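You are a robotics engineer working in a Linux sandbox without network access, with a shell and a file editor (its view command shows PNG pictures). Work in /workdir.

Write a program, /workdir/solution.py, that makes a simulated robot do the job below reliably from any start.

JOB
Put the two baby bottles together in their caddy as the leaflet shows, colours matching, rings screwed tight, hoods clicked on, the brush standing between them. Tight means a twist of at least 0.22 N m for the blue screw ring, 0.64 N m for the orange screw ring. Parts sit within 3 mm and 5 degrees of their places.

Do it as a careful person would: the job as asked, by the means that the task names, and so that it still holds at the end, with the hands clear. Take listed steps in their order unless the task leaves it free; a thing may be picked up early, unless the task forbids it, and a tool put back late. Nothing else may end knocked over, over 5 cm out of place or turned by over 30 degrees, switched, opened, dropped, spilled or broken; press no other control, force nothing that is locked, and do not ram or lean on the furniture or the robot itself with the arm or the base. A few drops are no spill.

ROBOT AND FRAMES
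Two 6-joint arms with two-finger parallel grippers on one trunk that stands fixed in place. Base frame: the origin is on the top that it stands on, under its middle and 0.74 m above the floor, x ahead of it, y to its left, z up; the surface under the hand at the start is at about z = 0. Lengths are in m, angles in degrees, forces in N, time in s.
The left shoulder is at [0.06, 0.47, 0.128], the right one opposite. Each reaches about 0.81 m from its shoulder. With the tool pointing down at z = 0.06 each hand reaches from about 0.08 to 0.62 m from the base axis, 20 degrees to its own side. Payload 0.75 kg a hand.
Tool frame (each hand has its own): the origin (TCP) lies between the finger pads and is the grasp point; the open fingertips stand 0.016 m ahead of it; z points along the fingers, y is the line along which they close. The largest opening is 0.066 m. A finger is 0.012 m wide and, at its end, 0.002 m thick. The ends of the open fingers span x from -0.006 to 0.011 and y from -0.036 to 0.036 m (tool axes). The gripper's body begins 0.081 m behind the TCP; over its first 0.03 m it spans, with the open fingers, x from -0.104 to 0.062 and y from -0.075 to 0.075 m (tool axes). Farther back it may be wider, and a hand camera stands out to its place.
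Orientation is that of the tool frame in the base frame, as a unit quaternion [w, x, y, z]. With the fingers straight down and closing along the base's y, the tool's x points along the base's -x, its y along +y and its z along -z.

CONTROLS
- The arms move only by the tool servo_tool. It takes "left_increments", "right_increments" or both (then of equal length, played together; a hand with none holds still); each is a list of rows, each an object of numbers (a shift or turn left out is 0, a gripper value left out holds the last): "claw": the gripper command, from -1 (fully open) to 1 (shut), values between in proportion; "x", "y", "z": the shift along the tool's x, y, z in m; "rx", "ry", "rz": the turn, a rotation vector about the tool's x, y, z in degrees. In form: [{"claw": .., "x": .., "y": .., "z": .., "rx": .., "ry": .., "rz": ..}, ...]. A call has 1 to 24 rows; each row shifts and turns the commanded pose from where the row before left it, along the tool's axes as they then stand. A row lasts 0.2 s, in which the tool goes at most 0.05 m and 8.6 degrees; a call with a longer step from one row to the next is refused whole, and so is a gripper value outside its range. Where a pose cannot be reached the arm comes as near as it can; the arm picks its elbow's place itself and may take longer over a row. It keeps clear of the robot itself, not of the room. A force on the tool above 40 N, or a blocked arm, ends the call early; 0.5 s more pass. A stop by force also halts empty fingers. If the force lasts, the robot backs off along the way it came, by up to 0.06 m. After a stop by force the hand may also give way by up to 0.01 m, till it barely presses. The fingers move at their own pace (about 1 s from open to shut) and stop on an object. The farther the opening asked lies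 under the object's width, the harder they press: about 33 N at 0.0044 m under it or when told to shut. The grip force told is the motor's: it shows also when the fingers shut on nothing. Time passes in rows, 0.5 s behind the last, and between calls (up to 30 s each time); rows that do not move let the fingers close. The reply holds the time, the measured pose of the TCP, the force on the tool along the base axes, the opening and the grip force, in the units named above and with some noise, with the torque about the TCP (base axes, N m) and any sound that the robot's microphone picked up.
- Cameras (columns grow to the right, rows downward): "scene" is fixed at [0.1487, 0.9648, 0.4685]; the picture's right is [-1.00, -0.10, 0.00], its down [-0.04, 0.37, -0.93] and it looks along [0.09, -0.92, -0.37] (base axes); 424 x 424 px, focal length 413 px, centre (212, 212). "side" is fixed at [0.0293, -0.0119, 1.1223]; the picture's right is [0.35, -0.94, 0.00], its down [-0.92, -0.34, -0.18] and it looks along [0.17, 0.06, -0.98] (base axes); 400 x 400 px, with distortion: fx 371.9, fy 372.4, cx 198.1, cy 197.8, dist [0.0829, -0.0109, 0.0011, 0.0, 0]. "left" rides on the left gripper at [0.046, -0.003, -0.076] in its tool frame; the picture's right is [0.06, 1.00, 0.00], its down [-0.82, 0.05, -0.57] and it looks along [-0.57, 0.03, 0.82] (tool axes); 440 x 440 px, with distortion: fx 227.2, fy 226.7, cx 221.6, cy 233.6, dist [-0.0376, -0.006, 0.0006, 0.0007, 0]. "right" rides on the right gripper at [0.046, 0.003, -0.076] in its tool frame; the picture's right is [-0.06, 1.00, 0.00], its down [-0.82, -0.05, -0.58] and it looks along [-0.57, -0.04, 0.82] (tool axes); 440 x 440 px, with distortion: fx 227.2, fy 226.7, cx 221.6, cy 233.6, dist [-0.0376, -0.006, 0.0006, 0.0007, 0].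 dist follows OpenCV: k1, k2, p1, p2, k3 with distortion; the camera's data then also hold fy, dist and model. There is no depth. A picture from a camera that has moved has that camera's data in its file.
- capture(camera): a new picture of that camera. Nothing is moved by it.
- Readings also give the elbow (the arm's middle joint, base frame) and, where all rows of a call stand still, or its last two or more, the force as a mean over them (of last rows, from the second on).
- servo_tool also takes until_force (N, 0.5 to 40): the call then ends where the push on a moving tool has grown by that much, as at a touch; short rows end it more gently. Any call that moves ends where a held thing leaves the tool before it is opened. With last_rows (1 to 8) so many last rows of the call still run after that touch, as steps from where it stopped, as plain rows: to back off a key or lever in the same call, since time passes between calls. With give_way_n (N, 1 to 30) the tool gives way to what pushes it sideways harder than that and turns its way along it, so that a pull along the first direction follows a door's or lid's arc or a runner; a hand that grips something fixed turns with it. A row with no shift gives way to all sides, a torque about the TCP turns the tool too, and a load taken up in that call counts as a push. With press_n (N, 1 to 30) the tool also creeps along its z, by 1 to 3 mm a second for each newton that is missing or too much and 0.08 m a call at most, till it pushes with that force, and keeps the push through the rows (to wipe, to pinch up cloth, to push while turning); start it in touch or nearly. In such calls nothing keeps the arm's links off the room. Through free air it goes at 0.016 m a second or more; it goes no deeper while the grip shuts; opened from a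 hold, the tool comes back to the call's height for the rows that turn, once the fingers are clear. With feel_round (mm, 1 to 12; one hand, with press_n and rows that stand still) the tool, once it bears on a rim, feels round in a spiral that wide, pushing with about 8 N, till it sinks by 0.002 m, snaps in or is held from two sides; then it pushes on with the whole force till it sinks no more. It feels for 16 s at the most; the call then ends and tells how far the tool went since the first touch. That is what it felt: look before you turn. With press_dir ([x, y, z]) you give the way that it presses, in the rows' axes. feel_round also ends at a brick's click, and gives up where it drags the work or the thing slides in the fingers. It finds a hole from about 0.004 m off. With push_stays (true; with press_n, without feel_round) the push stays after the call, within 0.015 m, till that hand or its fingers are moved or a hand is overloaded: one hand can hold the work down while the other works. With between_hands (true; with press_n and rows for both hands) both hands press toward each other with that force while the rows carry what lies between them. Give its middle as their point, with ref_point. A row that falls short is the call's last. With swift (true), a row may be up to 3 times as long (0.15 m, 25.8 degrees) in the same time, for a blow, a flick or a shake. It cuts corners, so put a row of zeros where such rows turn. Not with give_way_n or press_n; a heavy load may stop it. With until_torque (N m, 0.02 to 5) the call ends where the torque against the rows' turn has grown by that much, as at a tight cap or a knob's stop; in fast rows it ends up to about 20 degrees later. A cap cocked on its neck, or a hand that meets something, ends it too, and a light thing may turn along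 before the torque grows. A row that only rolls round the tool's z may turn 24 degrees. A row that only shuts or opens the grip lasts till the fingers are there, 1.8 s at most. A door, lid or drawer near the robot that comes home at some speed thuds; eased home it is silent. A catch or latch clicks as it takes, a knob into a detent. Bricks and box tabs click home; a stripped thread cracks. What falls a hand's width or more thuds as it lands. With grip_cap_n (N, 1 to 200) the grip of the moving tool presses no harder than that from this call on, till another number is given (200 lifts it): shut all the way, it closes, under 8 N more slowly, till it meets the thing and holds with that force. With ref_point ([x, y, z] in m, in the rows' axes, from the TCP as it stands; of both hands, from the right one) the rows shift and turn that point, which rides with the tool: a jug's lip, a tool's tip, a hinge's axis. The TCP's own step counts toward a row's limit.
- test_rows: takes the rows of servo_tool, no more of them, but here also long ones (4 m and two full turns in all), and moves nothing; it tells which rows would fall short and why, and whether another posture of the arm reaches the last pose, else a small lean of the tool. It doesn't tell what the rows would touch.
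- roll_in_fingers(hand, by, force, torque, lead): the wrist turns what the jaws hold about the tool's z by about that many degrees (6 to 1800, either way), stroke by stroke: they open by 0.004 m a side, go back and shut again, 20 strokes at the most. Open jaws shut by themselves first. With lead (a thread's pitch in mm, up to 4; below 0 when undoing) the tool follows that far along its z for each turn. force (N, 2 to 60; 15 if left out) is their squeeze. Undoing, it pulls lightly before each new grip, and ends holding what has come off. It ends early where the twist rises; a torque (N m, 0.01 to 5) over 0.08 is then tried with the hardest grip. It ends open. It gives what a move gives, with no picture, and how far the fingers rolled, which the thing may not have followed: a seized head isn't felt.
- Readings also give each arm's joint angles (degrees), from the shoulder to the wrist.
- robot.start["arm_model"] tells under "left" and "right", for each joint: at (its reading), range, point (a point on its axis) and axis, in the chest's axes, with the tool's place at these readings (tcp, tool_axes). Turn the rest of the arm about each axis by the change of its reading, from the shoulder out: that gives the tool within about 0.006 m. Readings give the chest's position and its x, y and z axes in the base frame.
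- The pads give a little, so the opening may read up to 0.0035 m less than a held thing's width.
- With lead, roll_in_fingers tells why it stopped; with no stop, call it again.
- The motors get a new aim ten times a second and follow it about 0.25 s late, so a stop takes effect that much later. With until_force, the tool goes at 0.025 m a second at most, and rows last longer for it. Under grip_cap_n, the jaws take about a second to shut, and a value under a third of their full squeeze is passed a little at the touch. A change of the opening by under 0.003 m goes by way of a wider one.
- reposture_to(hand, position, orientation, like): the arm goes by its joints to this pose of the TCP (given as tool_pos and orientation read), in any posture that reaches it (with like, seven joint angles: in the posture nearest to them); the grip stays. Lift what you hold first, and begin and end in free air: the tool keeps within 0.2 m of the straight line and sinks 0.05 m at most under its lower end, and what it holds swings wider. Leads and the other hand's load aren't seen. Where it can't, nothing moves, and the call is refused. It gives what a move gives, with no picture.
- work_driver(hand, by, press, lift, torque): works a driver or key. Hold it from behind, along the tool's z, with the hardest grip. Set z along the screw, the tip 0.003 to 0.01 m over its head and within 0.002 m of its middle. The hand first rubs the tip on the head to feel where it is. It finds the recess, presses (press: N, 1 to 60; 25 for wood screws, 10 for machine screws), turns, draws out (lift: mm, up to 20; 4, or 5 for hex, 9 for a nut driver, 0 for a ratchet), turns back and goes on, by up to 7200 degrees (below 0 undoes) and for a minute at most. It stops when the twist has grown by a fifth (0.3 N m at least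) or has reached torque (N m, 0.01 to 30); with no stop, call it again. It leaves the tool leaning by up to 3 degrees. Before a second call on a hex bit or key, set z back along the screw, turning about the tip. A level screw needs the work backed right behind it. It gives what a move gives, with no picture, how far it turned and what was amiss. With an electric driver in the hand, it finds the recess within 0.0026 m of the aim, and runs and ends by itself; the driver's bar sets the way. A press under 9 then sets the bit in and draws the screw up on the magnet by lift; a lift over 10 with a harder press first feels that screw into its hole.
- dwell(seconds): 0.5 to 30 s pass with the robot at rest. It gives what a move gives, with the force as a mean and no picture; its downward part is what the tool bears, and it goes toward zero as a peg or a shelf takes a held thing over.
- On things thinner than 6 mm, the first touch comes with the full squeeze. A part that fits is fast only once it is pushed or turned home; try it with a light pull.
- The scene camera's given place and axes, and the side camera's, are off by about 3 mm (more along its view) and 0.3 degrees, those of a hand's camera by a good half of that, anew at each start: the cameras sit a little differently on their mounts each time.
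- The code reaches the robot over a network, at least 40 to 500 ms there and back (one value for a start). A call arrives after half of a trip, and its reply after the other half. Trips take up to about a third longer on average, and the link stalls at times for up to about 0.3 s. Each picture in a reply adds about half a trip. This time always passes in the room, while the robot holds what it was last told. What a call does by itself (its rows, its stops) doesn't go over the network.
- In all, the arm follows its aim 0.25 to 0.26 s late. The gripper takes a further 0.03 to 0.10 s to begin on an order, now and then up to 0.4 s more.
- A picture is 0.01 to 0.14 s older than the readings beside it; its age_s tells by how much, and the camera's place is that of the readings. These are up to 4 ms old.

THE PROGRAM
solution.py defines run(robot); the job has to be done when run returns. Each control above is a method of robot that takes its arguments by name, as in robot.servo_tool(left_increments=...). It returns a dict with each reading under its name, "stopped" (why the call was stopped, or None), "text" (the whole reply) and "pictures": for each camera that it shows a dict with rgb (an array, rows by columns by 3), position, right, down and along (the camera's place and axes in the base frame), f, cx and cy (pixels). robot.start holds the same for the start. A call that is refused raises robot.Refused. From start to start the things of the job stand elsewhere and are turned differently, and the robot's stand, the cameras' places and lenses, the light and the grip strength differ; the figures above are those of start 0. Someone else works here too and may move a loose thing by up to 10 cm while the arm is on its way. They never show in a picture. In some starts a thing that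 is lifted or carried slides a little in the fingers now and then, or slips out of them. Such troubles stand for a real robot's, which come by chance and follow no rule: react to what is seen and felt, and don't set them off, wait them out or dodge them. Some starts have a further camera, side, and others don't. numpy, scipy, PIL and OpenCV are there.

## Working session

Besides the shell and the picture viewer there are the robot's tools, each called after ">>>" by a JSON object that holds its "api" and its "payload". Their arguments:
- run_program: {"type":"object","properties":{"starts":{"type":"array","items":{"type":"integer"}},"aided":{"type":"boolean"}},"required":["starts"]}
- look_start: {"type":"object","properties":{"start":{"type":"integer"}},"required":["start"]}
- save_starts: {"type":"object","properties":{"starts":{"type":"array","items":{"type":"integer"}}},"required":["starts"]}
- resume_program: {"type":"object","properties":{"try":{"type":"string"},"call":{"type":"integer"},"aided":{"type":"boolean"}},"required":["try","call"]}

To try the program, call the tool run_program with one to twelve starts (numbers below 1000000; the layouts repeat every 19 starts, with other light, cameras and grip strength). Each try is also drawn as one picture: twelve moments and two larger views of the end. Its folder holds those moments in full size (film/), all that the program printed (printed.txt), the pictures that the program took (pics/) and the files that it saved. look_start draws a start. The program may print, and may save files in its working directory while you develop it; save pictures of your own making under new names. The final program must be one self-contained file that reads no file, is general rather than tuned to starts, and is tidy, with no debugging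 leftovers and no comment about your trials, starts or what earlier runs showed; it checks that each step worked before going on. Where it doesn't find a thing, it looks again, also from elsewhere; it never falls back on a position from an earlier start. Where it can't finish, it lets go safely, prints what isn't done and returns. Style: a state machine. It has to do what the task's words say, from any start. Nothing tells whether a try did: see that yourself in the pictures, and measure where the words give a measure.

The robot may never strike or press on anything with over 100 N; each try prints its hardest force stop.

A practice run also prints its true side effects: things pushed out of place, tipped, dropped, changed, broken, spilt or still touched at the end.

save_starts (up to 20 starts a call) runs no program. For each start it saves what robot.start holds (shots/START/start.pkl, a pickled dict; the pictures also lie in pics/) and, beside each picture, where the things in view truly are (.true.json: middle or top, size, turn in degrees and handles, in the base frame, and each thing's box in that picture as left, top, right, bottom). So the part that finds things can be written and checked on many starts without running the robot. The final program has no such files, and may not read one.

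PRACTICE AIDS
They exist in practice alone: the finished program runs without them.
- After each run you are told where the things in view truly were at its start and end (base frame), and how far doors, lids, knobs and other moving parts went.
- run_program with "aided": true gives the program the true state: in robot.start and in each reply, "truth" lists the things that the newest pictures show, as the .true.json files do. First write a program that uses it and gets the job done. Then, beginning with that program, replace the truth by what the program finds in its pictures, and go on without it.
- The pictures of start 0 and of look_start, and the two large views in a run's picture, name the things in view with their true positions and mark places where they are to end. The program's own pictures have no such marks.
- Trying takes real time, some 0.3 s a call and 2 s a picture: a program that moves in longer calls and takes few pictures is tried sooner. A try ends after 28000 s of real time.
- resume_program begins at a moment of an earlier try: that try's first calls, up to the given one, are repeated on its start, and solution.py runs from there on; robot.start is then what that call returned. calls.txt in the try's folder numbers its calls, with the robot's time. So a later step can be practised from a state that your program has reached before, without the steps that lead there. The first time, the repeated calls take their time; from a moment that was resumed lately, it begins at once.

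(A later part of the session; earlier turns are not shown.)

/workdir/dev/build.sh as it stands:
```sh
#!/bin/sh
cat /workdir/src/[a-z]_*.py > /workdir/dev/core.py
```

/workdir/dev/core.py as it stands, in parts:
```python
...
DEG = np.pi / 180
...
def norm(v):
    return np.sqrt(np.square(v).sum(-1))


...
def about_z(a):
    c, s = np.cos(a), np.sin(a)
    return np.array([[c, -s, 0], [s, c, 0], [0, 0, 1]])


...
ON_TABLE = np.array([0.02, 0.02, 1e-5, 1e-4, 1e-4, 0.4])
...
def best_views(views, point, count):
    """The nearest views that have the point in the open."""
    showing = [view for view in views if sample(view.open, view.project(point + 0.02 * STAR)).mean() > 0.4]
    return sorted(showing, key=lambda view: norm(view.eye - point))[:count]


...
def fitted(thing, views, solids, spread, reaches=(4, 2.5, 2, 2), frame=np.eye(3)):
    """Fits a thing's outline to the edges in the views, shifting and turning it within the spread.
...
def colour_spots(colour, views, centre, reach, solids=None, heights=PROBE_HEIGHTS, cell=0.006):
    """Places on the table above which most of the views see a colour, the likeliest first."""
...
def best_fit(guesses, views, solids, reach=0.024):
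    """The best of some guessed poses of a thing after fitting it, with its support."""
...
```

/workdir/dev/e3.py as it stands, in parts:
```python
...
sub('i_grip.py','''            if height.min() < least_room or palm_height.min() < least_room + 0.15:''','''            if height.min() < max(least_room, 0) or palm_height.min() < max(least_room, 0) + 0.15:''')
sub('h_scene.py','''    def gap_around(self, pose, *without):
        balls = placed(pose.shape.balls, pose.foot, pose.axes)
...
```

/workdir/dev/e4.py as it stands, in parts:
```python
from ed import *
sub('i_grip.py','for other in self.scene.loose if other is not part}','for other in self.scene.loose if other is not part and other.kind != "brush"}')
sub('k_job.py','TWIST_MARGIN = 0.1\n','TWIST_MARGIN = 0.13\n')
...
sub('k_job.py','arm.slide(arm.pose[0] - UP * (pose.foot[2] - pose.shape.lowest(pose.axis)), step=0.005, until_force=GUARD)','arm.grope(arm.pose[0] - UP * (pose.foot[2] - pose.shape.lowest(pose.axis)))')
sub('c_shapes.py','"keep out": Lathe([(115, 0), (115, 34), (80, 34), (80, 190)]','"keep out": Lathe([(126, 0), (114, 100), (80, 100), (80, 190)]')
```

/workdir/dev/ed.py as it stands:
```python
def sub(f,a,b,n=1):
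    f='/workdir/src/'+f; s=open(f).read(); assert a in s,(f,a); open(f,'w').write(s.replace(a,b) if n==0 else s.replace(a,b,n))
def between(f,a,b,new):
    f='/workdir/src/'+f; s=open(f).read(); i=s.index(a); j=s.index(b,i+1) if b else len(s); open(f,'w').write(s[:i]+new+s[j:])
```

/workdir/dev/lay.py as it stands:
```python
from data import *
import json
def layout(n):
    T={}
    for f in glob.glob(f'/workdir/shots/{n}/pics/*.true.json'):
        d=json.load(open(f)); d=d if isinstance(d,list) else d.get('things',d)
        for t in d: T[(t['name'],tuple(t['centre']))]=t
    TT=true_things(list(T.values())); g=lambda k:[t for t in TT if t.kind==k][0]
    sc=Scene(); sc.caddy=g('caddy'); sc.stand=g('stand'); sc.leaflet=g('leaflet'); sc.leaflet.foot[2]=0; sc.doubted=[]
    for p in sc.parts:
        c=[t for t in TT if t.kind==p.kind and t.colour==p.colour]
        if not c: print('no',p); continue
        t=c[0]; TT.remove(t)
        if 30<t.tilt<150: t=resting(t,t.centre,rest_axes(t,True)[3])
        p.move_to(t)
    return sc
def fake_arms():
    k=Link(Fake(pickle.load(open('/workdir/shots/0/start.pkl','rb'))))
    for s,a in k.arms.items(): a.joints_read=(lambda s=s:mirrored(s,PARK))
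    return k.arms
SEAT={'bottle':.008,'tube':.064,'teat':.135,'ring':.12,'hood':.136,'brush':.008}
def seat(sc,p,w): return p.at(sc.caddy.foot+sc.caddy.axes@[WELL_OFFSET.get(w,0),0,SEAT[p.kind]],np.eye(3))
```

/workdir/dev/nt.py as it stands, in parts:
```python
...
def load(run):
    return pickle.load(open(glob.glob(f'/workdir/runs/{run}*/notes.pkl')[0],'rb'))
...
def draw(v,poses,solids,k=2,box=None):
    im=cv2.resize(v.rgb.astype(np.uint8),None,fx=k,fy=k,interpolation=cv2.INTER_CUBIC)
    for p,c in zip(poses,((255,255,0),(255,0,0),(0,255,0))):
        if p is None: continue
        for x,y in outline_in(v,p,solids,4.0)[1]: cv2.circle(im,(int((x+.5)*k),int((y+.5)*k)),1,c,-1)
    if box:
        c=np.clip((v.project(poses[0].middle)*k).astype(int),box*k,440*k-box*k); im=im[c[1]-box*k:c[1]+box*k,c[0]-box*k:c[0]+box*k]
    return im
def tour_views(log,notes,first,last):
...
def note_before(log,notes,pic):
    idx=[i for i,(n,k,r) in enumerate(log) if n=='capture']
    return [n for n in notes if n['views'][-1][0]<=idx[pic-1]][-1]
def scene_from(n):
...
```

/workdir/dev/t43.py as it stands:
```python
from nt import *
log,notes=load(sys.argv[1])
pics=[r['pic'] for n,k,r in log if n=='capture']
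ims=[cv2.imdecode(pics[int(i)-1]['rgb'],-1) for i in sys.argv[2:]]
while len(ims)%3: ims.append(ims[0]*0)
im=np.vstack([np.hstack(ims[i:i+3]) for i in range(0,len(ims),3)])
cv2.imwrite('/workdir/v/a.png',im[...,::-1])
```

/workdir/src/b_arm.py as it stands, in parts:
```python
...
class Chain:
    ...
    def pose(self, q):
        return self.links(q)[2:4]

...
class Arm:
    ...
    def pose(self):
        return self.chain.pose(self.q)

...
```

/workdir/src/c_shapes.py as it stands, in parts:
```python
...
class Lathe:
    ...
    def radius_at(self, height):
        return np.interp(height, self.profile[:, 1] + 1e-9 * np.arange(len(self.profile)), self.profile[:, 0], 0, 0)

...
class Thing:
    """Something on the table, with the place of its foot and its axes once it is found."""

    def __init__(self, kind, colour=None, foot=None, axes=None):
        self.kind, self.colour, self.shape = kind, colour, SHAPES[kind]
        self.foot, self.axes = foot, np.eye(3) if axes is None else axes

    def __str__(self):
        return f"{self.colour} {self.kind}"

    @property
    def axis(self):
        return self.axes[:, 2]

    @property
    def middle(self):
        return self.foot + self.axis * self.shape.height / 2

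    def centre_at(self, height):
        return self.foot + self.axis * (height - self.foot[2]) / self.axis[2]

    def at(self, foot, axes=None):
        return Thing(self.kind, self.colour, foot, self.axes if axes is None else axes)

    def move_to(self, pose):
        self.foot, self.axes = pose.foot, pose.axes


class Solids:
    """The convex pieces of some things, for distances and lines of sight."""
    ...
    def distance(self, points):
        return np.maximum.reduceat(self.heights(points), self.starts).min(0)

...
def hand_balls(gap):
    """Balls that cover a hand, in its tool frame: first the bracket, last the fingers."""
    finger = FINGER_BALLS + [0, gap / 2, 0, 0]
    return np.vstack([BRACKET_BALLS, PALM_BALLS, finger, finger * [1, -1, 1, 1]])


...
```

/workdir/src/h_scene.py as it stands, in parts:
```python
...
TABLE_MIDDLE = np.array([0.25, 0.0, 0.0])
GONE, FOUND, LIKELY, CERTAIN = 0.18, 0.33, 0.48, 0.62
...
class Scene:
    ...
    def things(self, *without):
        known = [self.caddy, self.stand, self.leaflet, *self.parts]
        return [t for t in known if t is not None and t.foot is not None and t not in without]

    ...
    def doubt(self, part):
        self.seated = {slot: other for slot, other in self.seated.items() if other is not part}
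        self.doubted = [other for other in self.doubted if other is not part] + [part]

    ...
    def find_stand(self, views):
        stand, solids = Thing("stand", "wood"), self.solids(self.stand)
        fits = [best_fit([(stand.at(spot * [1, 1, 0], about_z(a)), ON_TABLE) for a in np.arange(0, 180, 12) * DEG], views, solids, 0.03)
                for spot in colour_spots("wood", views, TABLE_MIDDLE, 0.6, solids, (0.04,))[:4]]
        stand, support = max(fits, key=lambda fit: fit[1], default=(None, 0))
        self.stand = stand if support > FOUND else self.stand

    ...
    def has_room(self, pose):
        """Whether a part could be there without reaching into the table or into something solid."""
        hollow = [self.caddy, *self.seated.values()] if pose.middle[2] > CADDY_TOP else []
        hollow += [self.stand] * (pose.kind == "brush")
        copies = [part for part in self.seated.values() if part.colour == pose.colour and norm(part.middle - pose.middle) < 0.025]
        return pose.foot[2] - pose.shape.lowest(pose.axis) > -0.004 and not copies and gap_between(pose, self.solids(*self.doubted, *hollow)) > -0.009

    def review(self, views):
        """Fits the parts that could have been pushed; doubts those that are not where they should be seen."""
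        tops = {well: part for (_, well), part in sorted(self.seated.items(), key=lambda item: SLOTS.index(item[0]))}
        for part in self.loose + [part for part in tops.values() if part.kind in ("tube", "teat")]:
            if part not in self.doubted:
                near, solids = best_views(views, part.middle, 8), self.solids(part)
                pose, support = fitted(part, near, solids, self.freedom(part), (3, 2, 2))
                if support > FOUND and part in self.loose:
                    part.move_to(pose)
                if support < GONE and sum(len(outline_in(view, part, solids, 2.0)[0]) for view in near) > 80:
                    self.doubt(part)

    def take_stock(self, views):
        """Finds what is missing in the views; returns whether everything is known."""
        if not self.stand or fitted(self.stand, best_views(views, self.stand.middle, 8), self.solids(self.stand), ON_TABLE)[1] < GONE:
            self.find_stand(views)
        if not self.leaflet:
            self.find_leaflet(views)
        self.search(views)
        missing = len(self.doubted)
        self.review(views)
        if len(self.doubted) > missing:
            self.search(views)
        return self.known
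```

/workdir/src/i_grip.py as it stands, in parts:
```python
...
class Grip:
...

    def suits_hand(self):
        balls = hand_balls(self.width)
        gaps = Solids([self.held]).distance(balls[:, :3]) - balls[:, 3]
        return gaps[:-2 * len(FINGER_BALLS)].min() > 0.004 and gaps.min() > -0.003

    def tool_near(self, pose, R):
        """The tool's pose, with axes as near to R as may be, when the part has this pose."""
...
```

```bash
cd /workdir; awk '/plan purple brush/{f=1} f{print; n++} n>85{exit}' runs/033_start57/out.txt | grep -v "STOP" | cut -c1-250
```

```text
  plan purple brush left tilt -10 cost 2.3 seat [422.3, 43.5, 81.8]
approach  [call 481 pic 77 t=865 real 1230] ('brush', None)
    confirm pic 78 sup 0.18 shift [0.4, -1.6, -0.0] err [0.9, -1.3, -0.2] tilt 0.3/0
    confirm pic 79 sup 0.55 shift [-1.0, 1.3, -0.0] err [-0.5, 1.6, -0.2] tilt 0.5/0
grasp  [call 490 pic 79 t=895 real 1253] ('brush', None)
    confirm pic 80 sup 0.45 shift [1.5, -2.1, -0.0] err [0.9, -0.4, -0.2] tilt 0.4/0
    gap 0.0144 foot in tool [-16.8, -0.0, 113.5]
carry  [call 499 pic 80 t=907 real 1263] ('brush', None)
put_down  [call 501 pic 80 t=913 real 1269] ('brush', None)
    held pic 81 sup 0.68 shift [-0.5, -0.3, -0.4] swing -0.6 gap 0.0147 err [0.6, 0.6, 0.4] tilt 0.6/0
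    caddy 67/68 [-0.1, 0.0] 0.11
    held pic 82 sup 0.62 shift [-0.1, -0.1, -0.3] swing 0.1 gap 0.0147 err [0.4, 1.1, 1.0] tilt 0.6/1
    caddy 61/64 [0.0, 0.1] 0.01
    lowered [-1.9, -0.0, -5.7] left 22.4 foot off [-2.9, 1.1, 22.4] F [-1.2  1.8  0.3]
    held pic 83 sup 0.40 shift [-1.5, 0.4, -0.4] swing -1.4 gap 0.0147 err [0.6, 1.2, 0.9] tilt 1.4/3
    caddy 67/69 [0.3, -0.2] -0.02
    lowered [0.2, -3.4, -8.1] left 21.7 foot off [-1.1, -5.6, 21.8] F [-0.9  0.   1.5]
    held pic 84 sup 0.19 shift [-1.6, 0.1, -0.3] swing -0.4 gap 0.0147 err [0.8, 0.3, -0.0] tilt 0.6/6
    caddy 68/71 [-0.2, -0.0] 0.02
    lowered [-0.2, -6.2, -8.9] left 20.3 foot off [0.6, -10.0, 20.4] F [ 0.1 -1.2  2.3]
    held pic 85 sup 0.01 shift [0.6, -0.1, 0.2] swing 1.1 gap 0.0147 err [0.5, -2.4, 0.2] tilt 1.1/10
    caddy 59/63 [-0.3, 0.1] 0.06
    lowered [0.6, -6.7, -10.0] left 20.4 foot off [2.0, -10.6, 20.5] F [-1.2  0.8  2.6]
  TROUBLE the purple brush does not go down to its place
recover  [call 535 pic 85 t=960 real 1320] ('brush', None)
carry  [call 535 pic 85 t=960 real 1320] ('brush', None)
put_down  [call 538 pic 85 t=964 real 1324] ('brush', None)
    held pic 86 sup 0.00 shift [0.0, -0.0, -0.0] swing 0.0 gap 0.0147 err [0.5, -4.1, -1.0] tilt 0.8/13
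    caddy 71/71 [-0.1, 0.2] 0.16
    held pic 87 sup 0.00 shift [0.5, -0.1, 0.1] swing 0.8 gap 0.0147 err [0.7, -4.3, -1.3] tilt 1.2/14
    caddy 62/64 [0.0, 0.1] -0.09
    lowered [-1.9, -6.4, -14.0] left 18.2 foot off [-0.9, -10.5, 18.3] F [-0.6  0.5  0.3]
    held pic 88 sup 0.00 shift [-0.2, -0.0, -0.0] swing -0.0 gap 0.0147 err [0.8, -6.3, -1.7] tilt 0.2/21
    caddy 62/63 [-0.1, -0.1] -0.04
    lowered [-0.5, -6.4, -15.4] left 13.8 foot off [0.6, -9.6, 13.8] F [-1.3  2.6  0.2]
    held pic 89 sup 0.56 shift [-16.2, -0.1, 3.1] swing -25.4 gap 0.0147 err [0.3, 7.0, -9.1] tilt 25.3/25
    caddy 53/55 [-0.0, -0.0] -0.00
    lowered [1.9, -4.6, -6.2] left 24.1 foot off [4.6, -8.6, 24.4] F [ 0.1 -0.3  2.8]
    held pic 90 sup 0.47 shift [0.3, 0.0, 0.4] swing -0.9 gap 0.0147 err [0.8, 1.3, -11.7] tilt 0.7/1
    caddy 38/38 [-0.0, 0.5] -0.02
    lowered [1.6, -3.6, -0.9] left 29.8 foot off [4.9, -6.9, 30.0] F [-0.1  0.9 -0.8]
  TROUBLE the purple brush does not go down to its place
recover  [call 573 pic 90 t=1013 real 1396] ('brush', None)
carry  [call 573 pic 90 t=1013 real 1396] ('brush', None)
  TROUBLE the robot refused reposture_to: it found no way there; nothing moved
recover  [call 577 pic 90 t=1024 real 1407] ('brush', None)
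carry  [call 577 pic 90 t=1024 real 1407] ('brush', None)
put_down  [call 579 pic 90 t=1031 real 1413] ('brush', None)
    held pic 91 sup 0.00 shift [0.1, 0.0, 0.1] swing 0.2 gap 0.0147 err [1.1, 2.4, -11.4] tilt 1.6/6
    held pic 92 sup 0.30 shift [-0.1, 0.1, -0.1] swing 0.5 gap 0.0146 err [1.3, -1.4, -12.7] tilt 5.7/2
    lowered [-7.3, -13.5, -3.6] left 42.2 foot off [-4.5, -39.5, 48.7] F [-1.4  0.5  2.1]
    held pic 93 sup 0.67 shift [-17.1, 0.6, -3.5] swing -16.9 gap 0.0146 err [3.1, 10.0, -25.3] tilt 15.4/13
    lowered [-0.6, 0.1, -9.7] left -0.8 foot off [-0.8, -1.4, 3.5] F [1.1 0.9 1.5]
check_rest  [call 604 pic 93 t=1068 real 1453] ('brush', None)
    confirm pic 94 sup 0.63 shift [-1.4, -0.8, -0.0] err [-1.5, 2.7, -0.2] tilt 0.3/0
choose  [call 608 pic 94 t=1075 real 1459] 
  plan purple brush left tilt 60 cost 2.6 seat [421.3, 41.9, 81.8]
approach  [call 608 pic 94 t=1075 real 1461] ('brush', None)
    confirm pic 95 sup 0.82 shift [2.1, 1.5, 0.4] err [0.6, 4.2, 0.1] tilt 1.1/0
grasp  [call 612 pic 95 t=1086 real 1468] ('brush', None)
    confirm pic 96 sup 0.68 shift [0.7, 1.3, 0.5] err [1.0, 4.0, -0.3] tilt 1.3/0
    gap 0.0149 foot in tool [96.5, 0.0, 64.2]
carry  [call 618 pic 96 t=1095 real 1475] ('brush', None)
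put_down  [call 621 pic 96 t=1109 real 1488] ('brush', None)
    held pic 97 sup 0.84 shift [-0.1, 0.8, -1.0] swing -0.1 gap 0.0149 err [-2.3, 1.2, -0.0] tilt 0.9/0
    caddy 0/0 [0.0, 0.0] 0.00
    held pic 98 sup 0.83 shift [0.2, -0.1, -0.1] swing 1.8 gap 0.0149 err [-2.5, 1.1, -0.7] tilt 2.3/1
    caddy 10/10 [-0.7, -0.6] -0.01
    lowered [3.3, -3.5, -8.0] left 21.5 foot off [6.6, -3.5, 21.6] F [ 0.4 -0.2  0.3]
    held pic 99 sup 0.76 shift [0.3, 0.7, -1.9] swing 2.9 gap 0.0149 err [-3.2, 1.4, 0.5] tilt 3.5/1
    caddy 5/5 [0.0, -0.0] 0.10
    lowered [2.5, -2.6, -7.8] left 21.5 foot off [4.9, -4.7, 21.7] F [-0.1  0.4  2.6]
    held pic 100 sup 0.84 shift [0.3, -0.2, -1.5] swing 2.9 gap 0.0149 err [-3.1, 0.6, -0.1] tilt 3.3/1
    caddy 4/4 [-0.1, 0.0] 0.06
    lowered [-1.1, -0.1, -28.0] left 0.2 foot off [-3.2, -0.1, 0.0] F [-1.4  0.6  5.6]
```

```bash
cd /workdir; cat src/g_find.py; cd dev; export OMP_NUM_THREADS=1 OPENBLAS_NUM_THREADS=1; python3 t43.py 033_start57 82 83 84 85 87 89
```

```text
ON_TABLE = np.array([0.02, 0.02, 1e-5, 1e-4, 1e-4, 0.4])
ABOUT_ON_TABLE = np.array([0.02, 0.02, 0.001, 0.006, 0.006, 0.4])
LOOSELY = np.array([0.01, 0.01, 0.006, 0.05, 0.05, 0.05])
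IN_HAND = np.array([0.002, 0.0005, 0.002, 0.005, 0.04, 0.005])
SURELY_HELD = 0.3
PROBE_HEIGHTS = (0.013, 0.03, 0.064, 0.092)
ALL_WAYS = [np.sqrt(1 - z * z) * flat(2.4 * i) + z * UP for i, z in enumerate(np.linspace(1, -1, 80))]


def outline_in(view, thing, solids, spacing):
    """The visible outline of a thing: its points, their pixels and the directions out of it."""
    scale = norm(thing.middle - view.eye) / view.focal[0]
    points, normals = thing.shape.outline((view.eye - thing.foot) @ thing.axes, spacing * scale)
    points, normals = points @ thing.axes.T + thing.foot, normals @ thing.axes.T
    if not len(points):
        return points, np.zeros((0, 2)), np.zeros((0, 2))
    pixels, across = view.edge_lines(points, unit(cross(points - view.eye, normals)), normals)
    seen = np.flatnonzero((sample(view.open, pixels) > 0.99) & ~solids.hide(view.eye, points + 0.001 * normals))
    seen = seen[np.unique(pixels[seen] // spacing @ [1, 1000], return_index=True)[1]]
    return points[seen], pixels[seen], across[seen]


def best_views(views, point, count):
    """The nearest views that have the point in the open."""
    showing = [view for view in views if sample(view.open, view.project(point + 0.02 * STAR)).mean() > 0.4]
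    return sorted(showing, key=lambda view: norm(view.eye - point))[:count]


def slid_into_colour(thing, views, solids, reach, count=5, directions=np.eye(3)[:2]):
    """Slides a thing along some directions until its outline best encloses its colour; with a score."""
    shifts = np.mgrid[(slice(-count, count + 1),) * len(directions)].reshape(len(directions), -1).T * reach / count
    total, number = np.zeros(len(shifts)), np.zeros(len(shifts))
    for view in views:
        scale = norm(thing.middle - view.eye) / view.focal[0]
        points, pixels, across = outline_in(view, thing, solids, max(3.0, 0.005 / scale))
        if len(points):
            moves = view.project(points + 0.004 * directions[:, None]) - pixels
            pixels, gap = pixels + np.tensordot(shifts / 0.004, moves, 1), across * max(2.0, 0.7 * reach / count / scale)
            colour = view.colour(thing.colour)
            total += (sample(colour, pixels - gap) - sample(colour, pixels + gap)).sum(1)
            number += len(points)
    scores = total / (number + 10)
    return thing.at(thing.foot + shifts[scores.argmax()] @ directions), scores.max()


def colour_edges(view, colour, pixels, across, reach):
    """For each pixel: the offset to the colour's edge, how clear it is, and how well its sides match."""
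    steps = np.arange(-reach - 3, reach + 3.01, 0.5)
    spots = pixels[:, None] + steps[:, None] * across[:, None]
    along = across[:, None, ::-1] * [1, -1]
    tints = sum(sample(view.tints, spots + shift * along) for shift in (-1, 0, 1)) / 3
    match, steps = sample(view.colour(colour), spots), steps[6:-6]
    change = norm(tints[:, 8:-4] - tints[:, 4:-8]) * (sample(view.open, spots[:, 10:-2]) > 0.99)
    fitting = (0.1 + 0.9 * match[:, 2:-10]) * (1 - 0.7 * match[:, 12:])
    peaks = np.pad((change[:, 1:-1] >= change[:, :-2]) & (change[:, 1:-1] > change[:, 2:]), ((0, 0), (1, 1)))
    merit = peaks * fitting * np.minimum(change, 10 + 0.2 * change)
    best = np.clip(np.argmax(merit * np.exp(-0.5 * (steps / (1.2 * reach)) ** 2), 1), 1, len(steps) - 2)
    rows = np.arange(len(pixels))
    a, b, c = (change[rows, best + i] for i in (-1, 0, 1))
    offsets = steps[best] + 0.5 * np.clip(0.5 * (a - c) / np.minimum(a - 2 * b + c, -1e-6), -1, 1)
    return offsets, np.clip(merit[rows, best] / 6 - 0.15, 0, 1), np.minimum(1.6 * fitting[rows, best], 1)


def fitted(thing, views, solids, spread, reaches=(4, 2.5, 2, 2), frame=np.eye(3)):
    """Fits a thing's outline to the edges in the views, shifting and turning it within the spread.

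    Returns it with its support: the share of its visible outline that lies on an edge.
    """
    x, pivot, start, support = np.zeros(6), thing.middle, thing, 0.0
    for reach in reaches:
        H, g, hits, shown = np.diag(spread ** -2.0), x / spread ** 2, 0.0, 12
        for view in views:
            points, pixels, across = outline_in(view, thing, solids, 2.0)
            if len(points) < 5:
                continue
            offsets, clear, matching = colour_edges(view, thing.colour, pixels, across, reach)
            blur = max(0.7, 0.0005 * view.focal[0] / norm(thing.middle - view.eye))
            pull = np.sum((view.project(points + 1e-5 * np.eye(3)[:, None]) - pixels) * across, -1).T / 1e-5
            J = np.hstack([pull @ frame, cross(points - thing.middle, pull) @ frame])
            weight = 0.3 * clear / ((reach / 4) ** 2 + offsets ** 2)
            H, g = H + J.T * weight @ J, g - J.T * weight @ offsets
            hits, shown = hits + np.sum(clear * matching * np.exp(-0.5 * (offsets / blur) ** 2)), shown + len(points)
        x, support = x - np.linalg.solve(H, g), hits / shown
        swing = turn(frame @ x[3:])
        thing = start.at(pivot + frame @ x[:3] + swing @ (start.foot - pivot), swing @ start.axes)
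    return thing, support


def colour_spots(colour, views, centre, reach, solids=None, heights=PROBE_HEIGHTS, cell=0.006):
    """Places on the table above which most of the views see a colour, the likeliest first."""
    low, high = np.maximum(centre[:2] - reach, [-0.1, -0.6]), np.minimum(centre[:2] + reach, [0.7, 0.6])
    spots = []
    for height in heights:
        grid = np.moveaxis(np.mgrid[low[0]:high[0]:cell, low[1]:high[1]:cell, height:1:1][..., 0], 0, -1)
        votes, voters = np.zeros(grid.shape[:2], np.float32), np.full(grid.shape[:2], 0.02 * len(views) ** 1.5, np.float32)
        for view in views:
            pixels, weight = view.project(grid), np.minimum(0.4 / norm(grid - view.eye), 1.3) ** 2
            votes += weight * sample(view.colour(colour), pixels)
            voters += weight * sample(view.open, pixels)
        share = cv2.GaussianBlur(votes / voters, (0, 0), 0.009 / cell) - cv2.GaussianBlur(votes / voters, (0, 0), 0.045 / cell)
        peaks = (share == cv2.dilate(share, np.ones((7, 7)))) & (share > 0.12)
        spots += zip(share[peaks], grid[peaks])
    distinct = []
    for _, spot in sorted(spots, key=lambda s: -s[0]):
        if all(norm(spot[:2] - other[:2]) > 0.018 for other in distinct) and (solids is None or solids.distance(spot[None])[0] > 0):
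            distinct.append(spot)
    return distinct


def resting(part, spot, axis):
    """The part at rest on the table with its middle above the spot."""
    foot = spot - axis * part.shape.height / 2
    return part.at(np.r_[foot[:2], part.shape.lowest(axis)], aligning(UP, axis))


def rest_axes(part, fallen):
    """The directions that a part's axis can have on the table."""
    if not fallen:
        return [UP]
    (r0, h0), (r1, h1) = part.shape.profile[list(part.shape.lying)]
    rise = np.arctan2(r1 - r0, h1 - h0)
    return [-UP] * (part.kind != "brush") + [np.cos(rise) * flat(a) + np.sin(rise) * UP for a in np.arange(0, 360, 20) * DEG]


def guesses_at(part, spot, fallen):
    """The poses worth trying for a part at a spot, each with the freedom it has."""
    guesses = [(resting(part, spot, axis), ON_TABLE) for axis in rest_axes(part, fallen)]
    if part.kind == "tube" and not fallen:
        guesses.append((part.at(np.r_[spot[:2], 0.011]), LOOSELY))
    if part.kind == "brush" and not fallen:
        guesses = [(part.at(np.r_[spot[:2], 0.006]), ON_TABLE)]
    return guesses


def best_fit(guesses, views, solids, reach=0.024):
    """The best of some guessed poses of a thing after fitting it, with its support."""
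    views = best_views(views, guesses[0][0].middle, 8)
    rough = [(*slid_into_colour(thing, views[:5], solids, reach), spread) for thing, spread in guesses]
    best = None, 0.0
    for thing, score, spread in sorted(rough, key=lambda r: -r[1])[:3]:
        if score > 0.12:
            for finer in (reach, reach, reach / 6) if thing.kind == "stand" else (reach / 6,):
                thing, _ = slid_into_colour(thing, views, solids, finer, 4)
            best = max(best, fitted(thing, views, solids, spread), key=lambda fit: fit[1])
    return best


def askew_fit(part, spot, views, solids):
    """Fits a part near a spot that may lean or lie on other things in any way; with its support."""
    views = best_views(views, spot, 8)

    def tried(middle, axes, reach, count):
        poses = [part.at(middle - axis * part.shape.height / 2, aligning(UP, axis)) for axis in axes]
        return sorted((slid_into_colour(pose, views[:4], solids, reach, count, np.eye(3)) for pose in poses), key=lambda r: -r[1])
    best = None, 0.0
    for pose, score in tried(spot, ALL_WAYS, 0.032, 4)[:4]:
        for step in (0.2, 0.1, 0.05) * int(score > 0.1):
            nearby = [pose.axis] + [unit(pose.axis + step * pose.axes @ flat(a)) for a in np.arange(6) * np.pi / 3]
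            pose, score = tried(pose.middle, nearby, 0.06 * step, 3)[0]
        best = max(best, fitted(pose, views, solids, LOOSELY), key=lambda fit: fit[1])
    return best


def bristles_up(brush, views):
    """The handle of a fallen brush fits either way round; the bristles are where the pictures are rough."""
    def roughness(pose):
        lines = pose.foot + np.outer(np.linspace(0.116, 0.156, 21), pose.axis) + 0.005 * STAR[:, None]
        steps = [np.diff(np.log(sample(view.white, view.project(lines)) + 0.05)) for view in best_views(views, lines.mean((0, 1)), 5)]
        return np.median(np.abs(steps)) if steps else 0.04
    return max(brush, brush.at(brush.foot + 0.112 * brush.axis, brush.axes * [1, -1, -1]), key=roughness)


def held_fit(part, view, solids):
    """Fits a part between the fingers, where it may have slid or swung; with its support."""
    p, R = view.tool
    downward = R @ (-R[2] * [1, 0, 1])
    slid = [fitted(part.at(part.foot + by * downward), [view], solids, IN_HAND, (6, 4, 2.5, 2), R) for by in (0, 0.003, 0.006, 0.009)]
    best = max(slid, key=lambda fit: fit[1] + 0.08 * (fit is slid[0]))
    if best[1] < SURELY_HELD:
        swings = [turn(R[:, 1] * angle) for angle in np.arange(-40, 41, 10) * DEG]
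        rough = [slid_into_colour(part.at(p + swing @ (part.foot - p), swing @ part.axes), [view], solids, 0.014, 7, R.T[::2]) for swing in swings]
        for pose, _ in sorted(rough, key=lambda r: -r[1])[:3]:
            pose, support = fitted(pose, [view], solids, 2 * IN_HAND, (8, 6, 4, 2.5, 2), R)
            best = (pose, support) if support > max(best[1] + 0.05, SURELY_HELD + 0.15) else best
    return best
```

View /workdir/v/a.png

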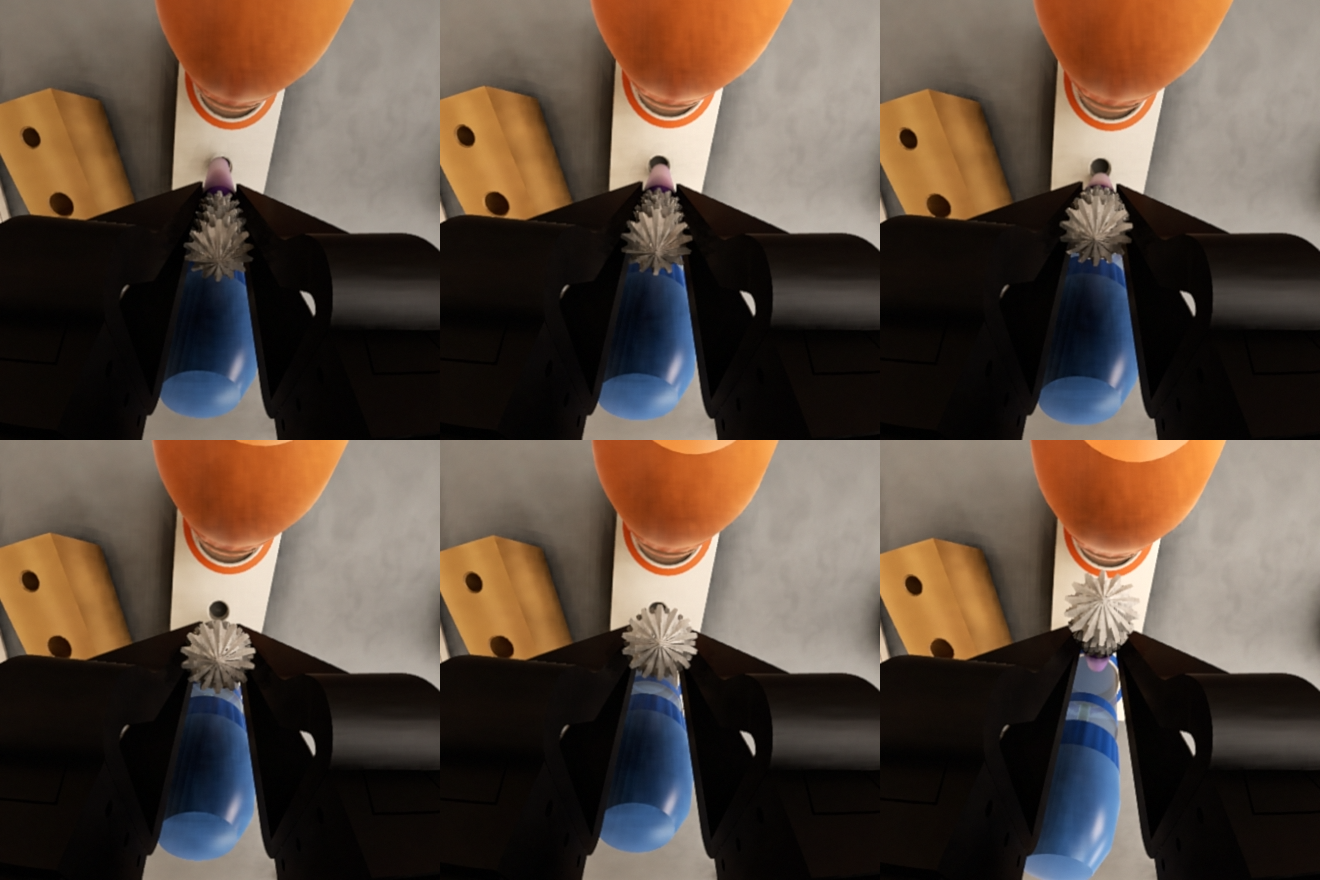

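```bash
cd /workdir; sed -n 60,140p runs/033_start31/out.txt | grep -v "caddy [0-9]" | cut -c1-170; cat dev/t50.py
```

```text
search  [call 170 pic 62 t=380 real 567] ('tube', 'blue')
  TROUBLE not found: green tube
recover  [call 204 pic 78 t=483 real 689] ('tube', 'blue')
choose  [call 204 pic 78 t=483 real 689] 
search  [call 204 pic 78 t=483 real 689] ('tube', 'blue')
choose  [call 221 pic 86 t=534 real 746] 
  plan green tube right tilt 30 cost 3.0 seat [308.5, -199.8, 38.6]
approach  [call 221 pic 86 t=534 real 748] ('tube', 'blue')
    confirm pic 87 sup 0.79 shift [1.2, -1.2, 0.7] err [3.3, -0.8, 1.4] tilt 0.5/0
grasp  [call 225 pic 87 t=559 real 769] ('tube', 'blue')
    confirm pic 88 sup 0.71 shift [-0.1, -0.4, -0.3] err [3.2, -1.2, 1.1] tilt 0.3/0
    gap 0.0407 foot in tool [37.9, -0.0, 72.1]
carry  [call 233 pic 88 t=571 real 780] ('tube', 'blue')
put_down  [call 235 pic 88 t=577 real 786] ('tube', 'blue')
    held pic 89 sup 0.64 shift [0.2, 0.0, 0.8] swing -0.6 gap 0.0407 err [0.1, -0.1, 0.8] tilt 0.2/1
    held pic 90 sup 0.71 shift [0.1, -0.2, -0.4] swing 0.2 gap 0.0407 err [-0.3, -0.3, 0.7] tilt 0.6/1
    lowered [1.1, 3.5, -6.9] left 5.7 foot off [2.0, 5.7, 5.8] F [0.7 3.  7. ]
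    held pic 91 sup 0.72 shift [0.1, 0.3, 0.2] swing -0.1 gap 0.0407 err [-0.4, -0.8, 0.9] tilt 0.3/0
    lowered [0.5, 1.6, -14.2] left 1.3 foot off [0.7, 2.3, 1.3] F [0.2 0.4 4.4]
check_seat  [call 250 pic 91 t=597 real 815] ('tube', 'blue')
    in_seat pic 92 sup 0.84 shift [0.1, -0.7, 1.0] err [-1.0, -0.9, 0.5] tilt 0.3/0
    seated off [0.3, -0.4, 0.0] err [-0.8, -0.6, -0.5] tilt 0.0/0
choose  [call 253 pic 92 t=600 real 820] 
  plan green tube right tilt 0 cost 0.4 seat [308.6, -199.9, 38.5]
approach  [call 253 pic 92 t=600 real 820] ('tube', 'orange')
    confirm pic 93 sup 0.00
    confirm pic 95 sup 0.00
  TROUBLE the green tube is not where it was
recover  [call 261 pic 95 t=612 real 835] ('tube', 'orange')
choose  [call 261 pic 95 t=612 real 835] 
search  [call 261 pic 95 t=612 real 835] ('tube', 'orange')
choose  [call 277 pic 103 t=642 real 888] 
  plan green tube right tilt -75 cost 3.1 seat [299.9, 101.8, 159.7]
approach  [call 277 pic 103 t=642 real 890] ('tube', 'orange')
    confirm pic 104 sup 0.16 shift [-1.5, -0.8, -2.4] err [-2.0, -0.8, 55.2] tilt 179.3/0
    confirm pic 105 sup 0.51 shift [-0.5, -0.4, 0.9] err [-1.0, -0.4, 58.5] tilt 179.3/0
grasp  [call 288 pic 105 t=697 real 947] ('tube', 'orange')
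    confirm pic 106 sup 0.37 shift [-0.5, -0.6, -0.5] err [-1.5, -1.0, 58.0] tilt 179.2/0
    gap 0.0411 foot in tool [-68.2, -0.0, 27.4]
carry  [call 294 pic 106 t=706 real 957] ('tube', 'orange')
put_down  [call 297 pic 106 t=720 real 980] ('tube', 'orange')
    held pic 107 sup 0.33 shift [-0.2, 0.3, -0.5] swing -0.3 gap 0.0409 err [0.5, -0.2, -59.1] tilt 0.5/179
    held pic 108 sup 0.45 shift [-0.1, 0.0, -0.3] swing -0.2 gap 0.0409 err [1.2, -0.6, -58.3] tilt 0.1/179
    lowered [0.4, 0.6, -13.2] left -0.0 foot off [0.9, 1.3, 0.0] F [-1.  -0.1  3.2]
check_seat  [call 305 pic 108 t=730 real 1000] ('tube', 'orange')
    307 heard: thud
    in_seat pic 110 sup 0.00
  TROUBLE the green tube does not sit in its place
recover  [call 310 pic 110 t=739 real 1012] ('tube', 'orange')
choose  [call 310 pic 110 t=739 real 1012] 
search  [call 310 pic 110 t=739 real 1012] ('tube', 'orange')
  TROUBLE not found: green tube, green tube
recover  [call 343 pic 126 t=825 real 1139] ('tube', 'orange')
choose  [call 343 pic 126 t=825 real 1139] 
search  [call 343 pic 126 t=825 real 1139] ('tube', 'orange')
  TROUBLE not found: green tube, green tube
recover  [call 377 pic 142 t=916 real 1251] ('tube', 'orange')
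Traceback (most recent call last):
  File "solution.py", line 2170, in run
    try: _J.run()
         ~~~~~~^^
  File "solution.py", line 1757, in run
    state = state()
  File "solution.py", line 2142, in g
    if time.time() - s.t0 > _CAP or s.troubles > _TROUBLES: raise RuntimeError('development cap')
                                                            ^^^^^^^^^^^^^^^^^^^^^^^^^^^^^^^^^^^^^
from nt import *
from lay import fake_arms
run,a,b,kind=sys.argv[1],int(sys.argv[2]),int(sys.argv[3]),sys.argv[4]
log,notes=load(run); views=tour_views(log,notes,a,b); sc=scene_from(note_before(log,notes,a))
parts=[p for p in sc.loose if p.kind==kind]; part=parts[0]; sc.doubt(part); part.foot=None; t=time.time(); sc.search(views)
print('search %.0fs'%(time.time()-t),sc.doubted,part.foot,part.axis,part.middle,[(t['centre'],t['tilt']) for t in log[views and [i for i,l in enumerate(log) if l[0]=='capture'][b-1]][2]['truth'] if kind in t['name']])
pickle.dump(sc,open('/workdir/v/scene.pkl','wb'))
V=best_views(views,part.middle,3); cv2.imwrite('/workdir/v/a.png',np.hstack([draw(v,[part],sc.solids(part),3,73) for v in V])[...,::-1])
```

```bash
cd /workdir/dev; export OMP_NUM_THREADS=1 OPENBLAS_NUM_THREADS=1; cat ed.py; cat > e1.py <<'E'
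from ed import *
sub('h_scene.py','''        if not self.stand or fitted(self.stand, best_views(views, self.stand.middle, 8), self.solids(self.stand), ON_TABLE)[1] < GONE:
            self.find_stand(views)
''','''        self.find_stand(views)
''')
sub('h_scene.py','''        stand, solids = Thing("stand", "wood"), self.solids(self.stand)
        fits = [best_fit([(stand.at(spot * [1, 1, 0], about_z(a)), ON_TABLE) for a in np.arange(0, 180, 12) * DEG], views, solids, 0.03)
                for spot in colour_spots("wood", views, TABLE_MIDDLE, 0.6, solids, (0.04,))[:4]]
        stand, support''','''        """Fits the stand where it was, or else wherever there is wood."""
        stand, solids = Thing("stand", "wood"), self.solids(self.stand)
        fits = [fitted(self.stand, best_views(views, self.stand.middle, 8), solids, ON_TABLE)] if self.stand else []
        if not fits or fits[0][1] < LIKELY:
            fits += [best_fit([(stand.at(spot * [1, 1, 0], about_z(a)), ON_TABLE) for a in np.arange(0, 180, 12) * DEG], views, solids, 0.03)
                     for spot in colour_spots("wood", views, TABLE_MIDDLE, 0.6, solids, (0.04,))[:4]]
        stand, support''')
sub('h_scene.py','''        copies = [part for part in self.seated.values() if part.colour == pose.colour and norm(part.middle - pose.middle) < 0.025]
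''','''        copies = [part for part in self.things(*self.doubted) if part.colour == pose.colour and norm(part.heart - pose.heart) < 0.023]
''')
sub('h_scene.py','if part.kind in ("tube", "teat")]:','if part.kind in ("bottle", "tube", "teat")]:')
sub('c_shapes.py','''    def centre_at(self, height):''','''    @property
    def heart(self):
        """The centre of a round thing's volume."""
        heights = np.linspace(0, self.shape.height, 40)
        return self.foot + self.axis * np.average(heights, weights=self.shape.radius_at(heights) ** 2)

    def centre_at(self, height):''')
sub('i_grip.py','''    def suits_hand(self):
        balls = hand_balls(self.width)
        gaps = Solids([self.held]).distance(balls[:, :3]) - balls[:, 3]
        return gaps''','''    def suits_hand(self):
        """Whether the part keeps clear of the hand, and no bristles hide it from the hand's camera."""
        balls = hand_balls(self.width)
        gaps = Solids([self.held]).distance(balls[:, :3]) - balls[:, 3]
        hidden = self.held.kind == "brush" and -50 * DEG < self.tilt < 0
        return not hidden and gaps''')
E
python3 e1.py; cd ..; sh dev/build.sh; cd dev; cat > t56.py <<'E'
from nt import *
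run,a,b=sys.argv[1],int(sys.argv[2]),int(sys.argv[3])
log,notes=load(run); views=tour_views(log,notes,a,b); sc=scene_from(note_before(log,notes,a))
part=min([p for p in sc.loose if p.kind=='tube'],key=lambda p:-p.middle[1]); sc.doubt(part); t=time.time()
print(fitted(sc.stand, best_views(views, sc.stand.middle, 8), sc.solids(sc.stand), ON_TABLE)[1],sc.stand.foot*1000)
print(sc.take_stock(views),sc.stand.foot*1000,fitted(sc.stand, best_views(views, sc.stand.middle, 8), sc.solids(sc.stand), ON_TABLE)[1])
print('search %.0fs'%(time.time()-t),list(map(str,sc.doubted)),part.axis,part.middle*1000, list(sc.seated))
V=best_views(views,part.middle,3); cv2.imwrite('/workdir/v/a.png',np.hstack([draw(v,[part,sc.stand],sc.solids(part,sc.stand),3,73) for v in V])[...,::-1])
E
python3 t56.py 033_start31 31 38;python3 t56.py 033_start31 79 86; python3 t56.py 033_start31 96 103
```

```text
def sub(f,a,b,n=1):
    f='/workdir/src/'+f; s=open(f).read(); assert a in s,(f,a); open(f,'w').write(s.replace(a,b) if n==0 else s.replace(a,b,n))
def between(f,a,b,new):
    f='/workdir/src/'+f; s=open(f).read(); i=s.index(a); j=s.index(b,i+1) if b else len(s); open(f,'w').write(s[:i]+new+s[j:])
0.5428470530410959 [425.53 -12.86   0.  ]
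True [424.17 -23.87   0.  ] 0.8065952675725577
search 3s [] [-0.71  0.65  0.27] [442.2   47.92  14.2 ] [('bottle', 'blue'), ('bottle', 'orange')]
0.5187848806485045 [425.53 -12.86   0.  ]
True [424.44 -24.3    0.  ] 0.7830791366842019
search 3s [] [-0.71  0.65  0.27] [442.58  47.89  14.11] [('bottle', 'blue'), ('bottle', 'orange')]
0.4843078076250731 [425.53 -12.86   0.  ]
False [423.18 -18.77   0.  ] 0.49653730423465575
search 14s ['green tube'] [-0.01  0.    1.  ] [ 308.58 -199.89   38.51] [('bottle', 'blue'), ('bottle', 'orange'), ('tube', 'blue')]
```

```bash
cd /workdir/dev; export OMP_NUM_THREADS=1 OPENBLAS_NUM_THREADS=1; cat > e1.py <<'E'
from ed import *
between('h_scene.py','''        """Fits the stand where it was, or else''','''        stand, support''','''        """Fits the stand wherever there is wood, and where it was before."""
        stand, solids = Thing("stand", "wood"), self.solids(self.stand)
        fits = [best_fit([(stand.at(spot * [1, 1, 0], about_z(a)), ON_TABLE) for a in np.arange(0, 180, 12) * DEG], views, solids, 0.03)
                for spot in colour_spots("wood", views, TABLE_MIDDLE, 0.6, solids, (0.04,))[:4]]
        fits += [best_fit([(self.stand, ON_TABLE)], views, solids)] if self.stand else []
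''')
E
python3 e1.py; cd ..; sh dev/build.sh; cd dev; python3 t56.py 033_start31 31 38;python3 t56.py 033_start31 79 86; python3 t56.py 033_start31 96 103; python3 t56.py 033_start31 47 54;  cd ..; grep -A3 "stand" runs/033_start31/printed.txt | head; ls runs/033_start31
```

```text
0.5428470530410959 [425.53 -12.86   0.  ]
True [425.8  -29.32   0.  ] 0.8055107364624849
search 6s [] [-0.71  0.65  0.27] [442.16  47.95  14.24] [('bottle', 'blue'), ('bottle', 'orange')]
0.5187848806485045 [425.53 -12.86   0.  ]
True [425.98 -29.38   0.  ] 0.7829082307089009
search 6s [] [-0.71  0.65  0.27] [442.55  47.94  14.11] [('bottle', 'blue'), ('bottle', 'orange')]
0.4843078076250731 [425.53 -12.86   0.  ]
True [426.33 -29.13   0.  ] 0.8913287844158481
search 6s [] [-0.7   0.66  0.27] [442.44  47.01  13.82] [('bottle', 'blue'), ('bottle', 'orange'), ('tube', 'blue')]
0.4704374881914629 [425.53 -12.86   0.  ]
True [425.72 -29.     0.  ] 0.7938385285842019
search 7s [] [-0.68  0.69  0.27] [441.43  46.93  13.44] [('bottle', 'blue'), ('bottle', 'orange')]
calls.txt
film
film.png
notes.pkl
out.txt
pics
printed.txt
solution.py
```

```bash
cd /workdir; for s in 26 32 37; do echo == $s; grep -B7 -A1 TROUBLE runs/033_start$s/out.txt | grep -v "caddy [0-9]" | cut -c1-170; done
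```

```text
== 26
    seated off [-0.2, -0.8, 0.0] err [-0.2, 0.4, -0.5] tilt 0.0/0
choose  [call 109 pic 34 t=214 real 315] 
  plan green tube left tilt -60 cost 1.8 seat [298.5, 115.4, 14.9]
approach  [call 109 pic 34 t=214 real 315] ('tube', 'orange')
    confirm pic 35 sup 0.66 shift [1.1, 1.5, 1.7] err [0.9, 2.4, 2.6] tilt 74.8/74
grasp  [call 113 pic 35 t=223 real 323] ('tube', 'orange')
    confirm pic 36 sup 0.61 shift [7.5, 0.6, -1.3] err [1.4, 2.0, 1.3] tilt 74.9/75
  TROUBLE the green tube is not between the fingers
recover  [call 116 pic 36 t=228 real 328] ('tube', 'orange')
--
      twist left -0.35 0.38 F [-1.8 -1.8  0.3] [2.3 6.8 3.3] q5 -151 tool [222.7, 97.8, 73.7] [230.5, 93.0, 135.6]
choose  [call 312 pic 67 t=642 real 857] 
  plan orange ring right tilt 0 cost 0.5 seat [119.2, -139.1, 14.2]
approach  [call 312 pic 67 t=642 real 858] ('ring', 'orange')
    confirm pic 68 sup 0.70 shift [0.3, 0.1, 0.2] err [0.8, 0.5, 0.4] tilt 0.2/0
grasp  [call 314 pic 68 t=647 real 865] ('ring', 'orange')
    confirm pic 69 sup 0.00
  TROUBLE the fingers did not close on the orange ring
recover  [call 319 pic 69 t=656 real 875] ('ring', 'orange')
== 32
survey  [call 0 pic 0 t=0 real 0] None
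  TROUBLE not everything was found
  gauge [0.7, 5.4, 0.0]
--
    in_seat pic 57 sup 0.90 shift [-0.1, 1.0, 1.4] err [-0.0, 1.0, 0.9] tilt 0.3/0
    seated off [-0.2, 0.9, 0.0] err [-0.1, 0.9, -0.5] tilt 0.0/0
choose  [call 170 pic 57 t=328 real 511] 
  plan cream teat left tilt 0 cost 0.5 seat [136.9, 204.2, 22.4]
approach  [call 170 pic 57 t=328 real 513] ('teat', 'blue')
    confirm pic 58 sup 0.00
    confirm pic 60 sup 0.00
  TROUBLE the cream teat is not where it was
recover  [call 180 pic 60 t=348 real 532] ('teat', 'blue')
== 37
    in_seat pic 40 sup 0.80 shift [0.6, -0.8, 0.6] err [0.1, 0.7, 0.1] tilt 0.9/0
    seated off [0.3, -0.9, 0.0] err [-0.3, 0.6, -0.5] tilt 0.0/0
choose  [call 150 pic 40 t=256 real 336] 
  plan cream teat left tilt 0 cost 0.5 seat [197.2, 128.4, 22.2]
approach  [call 150 pic 40 t=256 real 337] ('teat', 'blue')
    confirm pic 41 sup 0.00
    confirm pic 43 sup 0.00
  TROUBLE the cream teat is not where it was
recover  [call 159 pic 43 t=272 real 355] ('teat', 'blue')
--
choose  [call 520 pic 87 t=895 real 1318] 
  plan purple brush right tilt 0 cost 0.9 seat [289.2, -95.4, 81.8]
approach  [call 520 pic 87 t=895 real 1319] ('brush', None)
    confirm pic 88 sup 0.21 shift [4.9, -5.4, 0.0] err [4.0, -6.3, -0.2] tilt 0.7/0
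    confirm pic 90 sup 0.62 shift [0.1, 0.9, -0.0] err [-0.8, -0.0, -0.2] tilt 0.3/0
grasp  [call 530 pic 90 t=911 real 1332] ('brush', None)
    confirm pic 91 sup 0.36 shift [4.9, -5.8, -0.0] err [4.1, -5.9, -0.2] tilt 0.5/0
  TROUBLE the purple brush is not between the fingers
recover  [call 533 pic 91 t=915 real 1336] ('brush', None)
```

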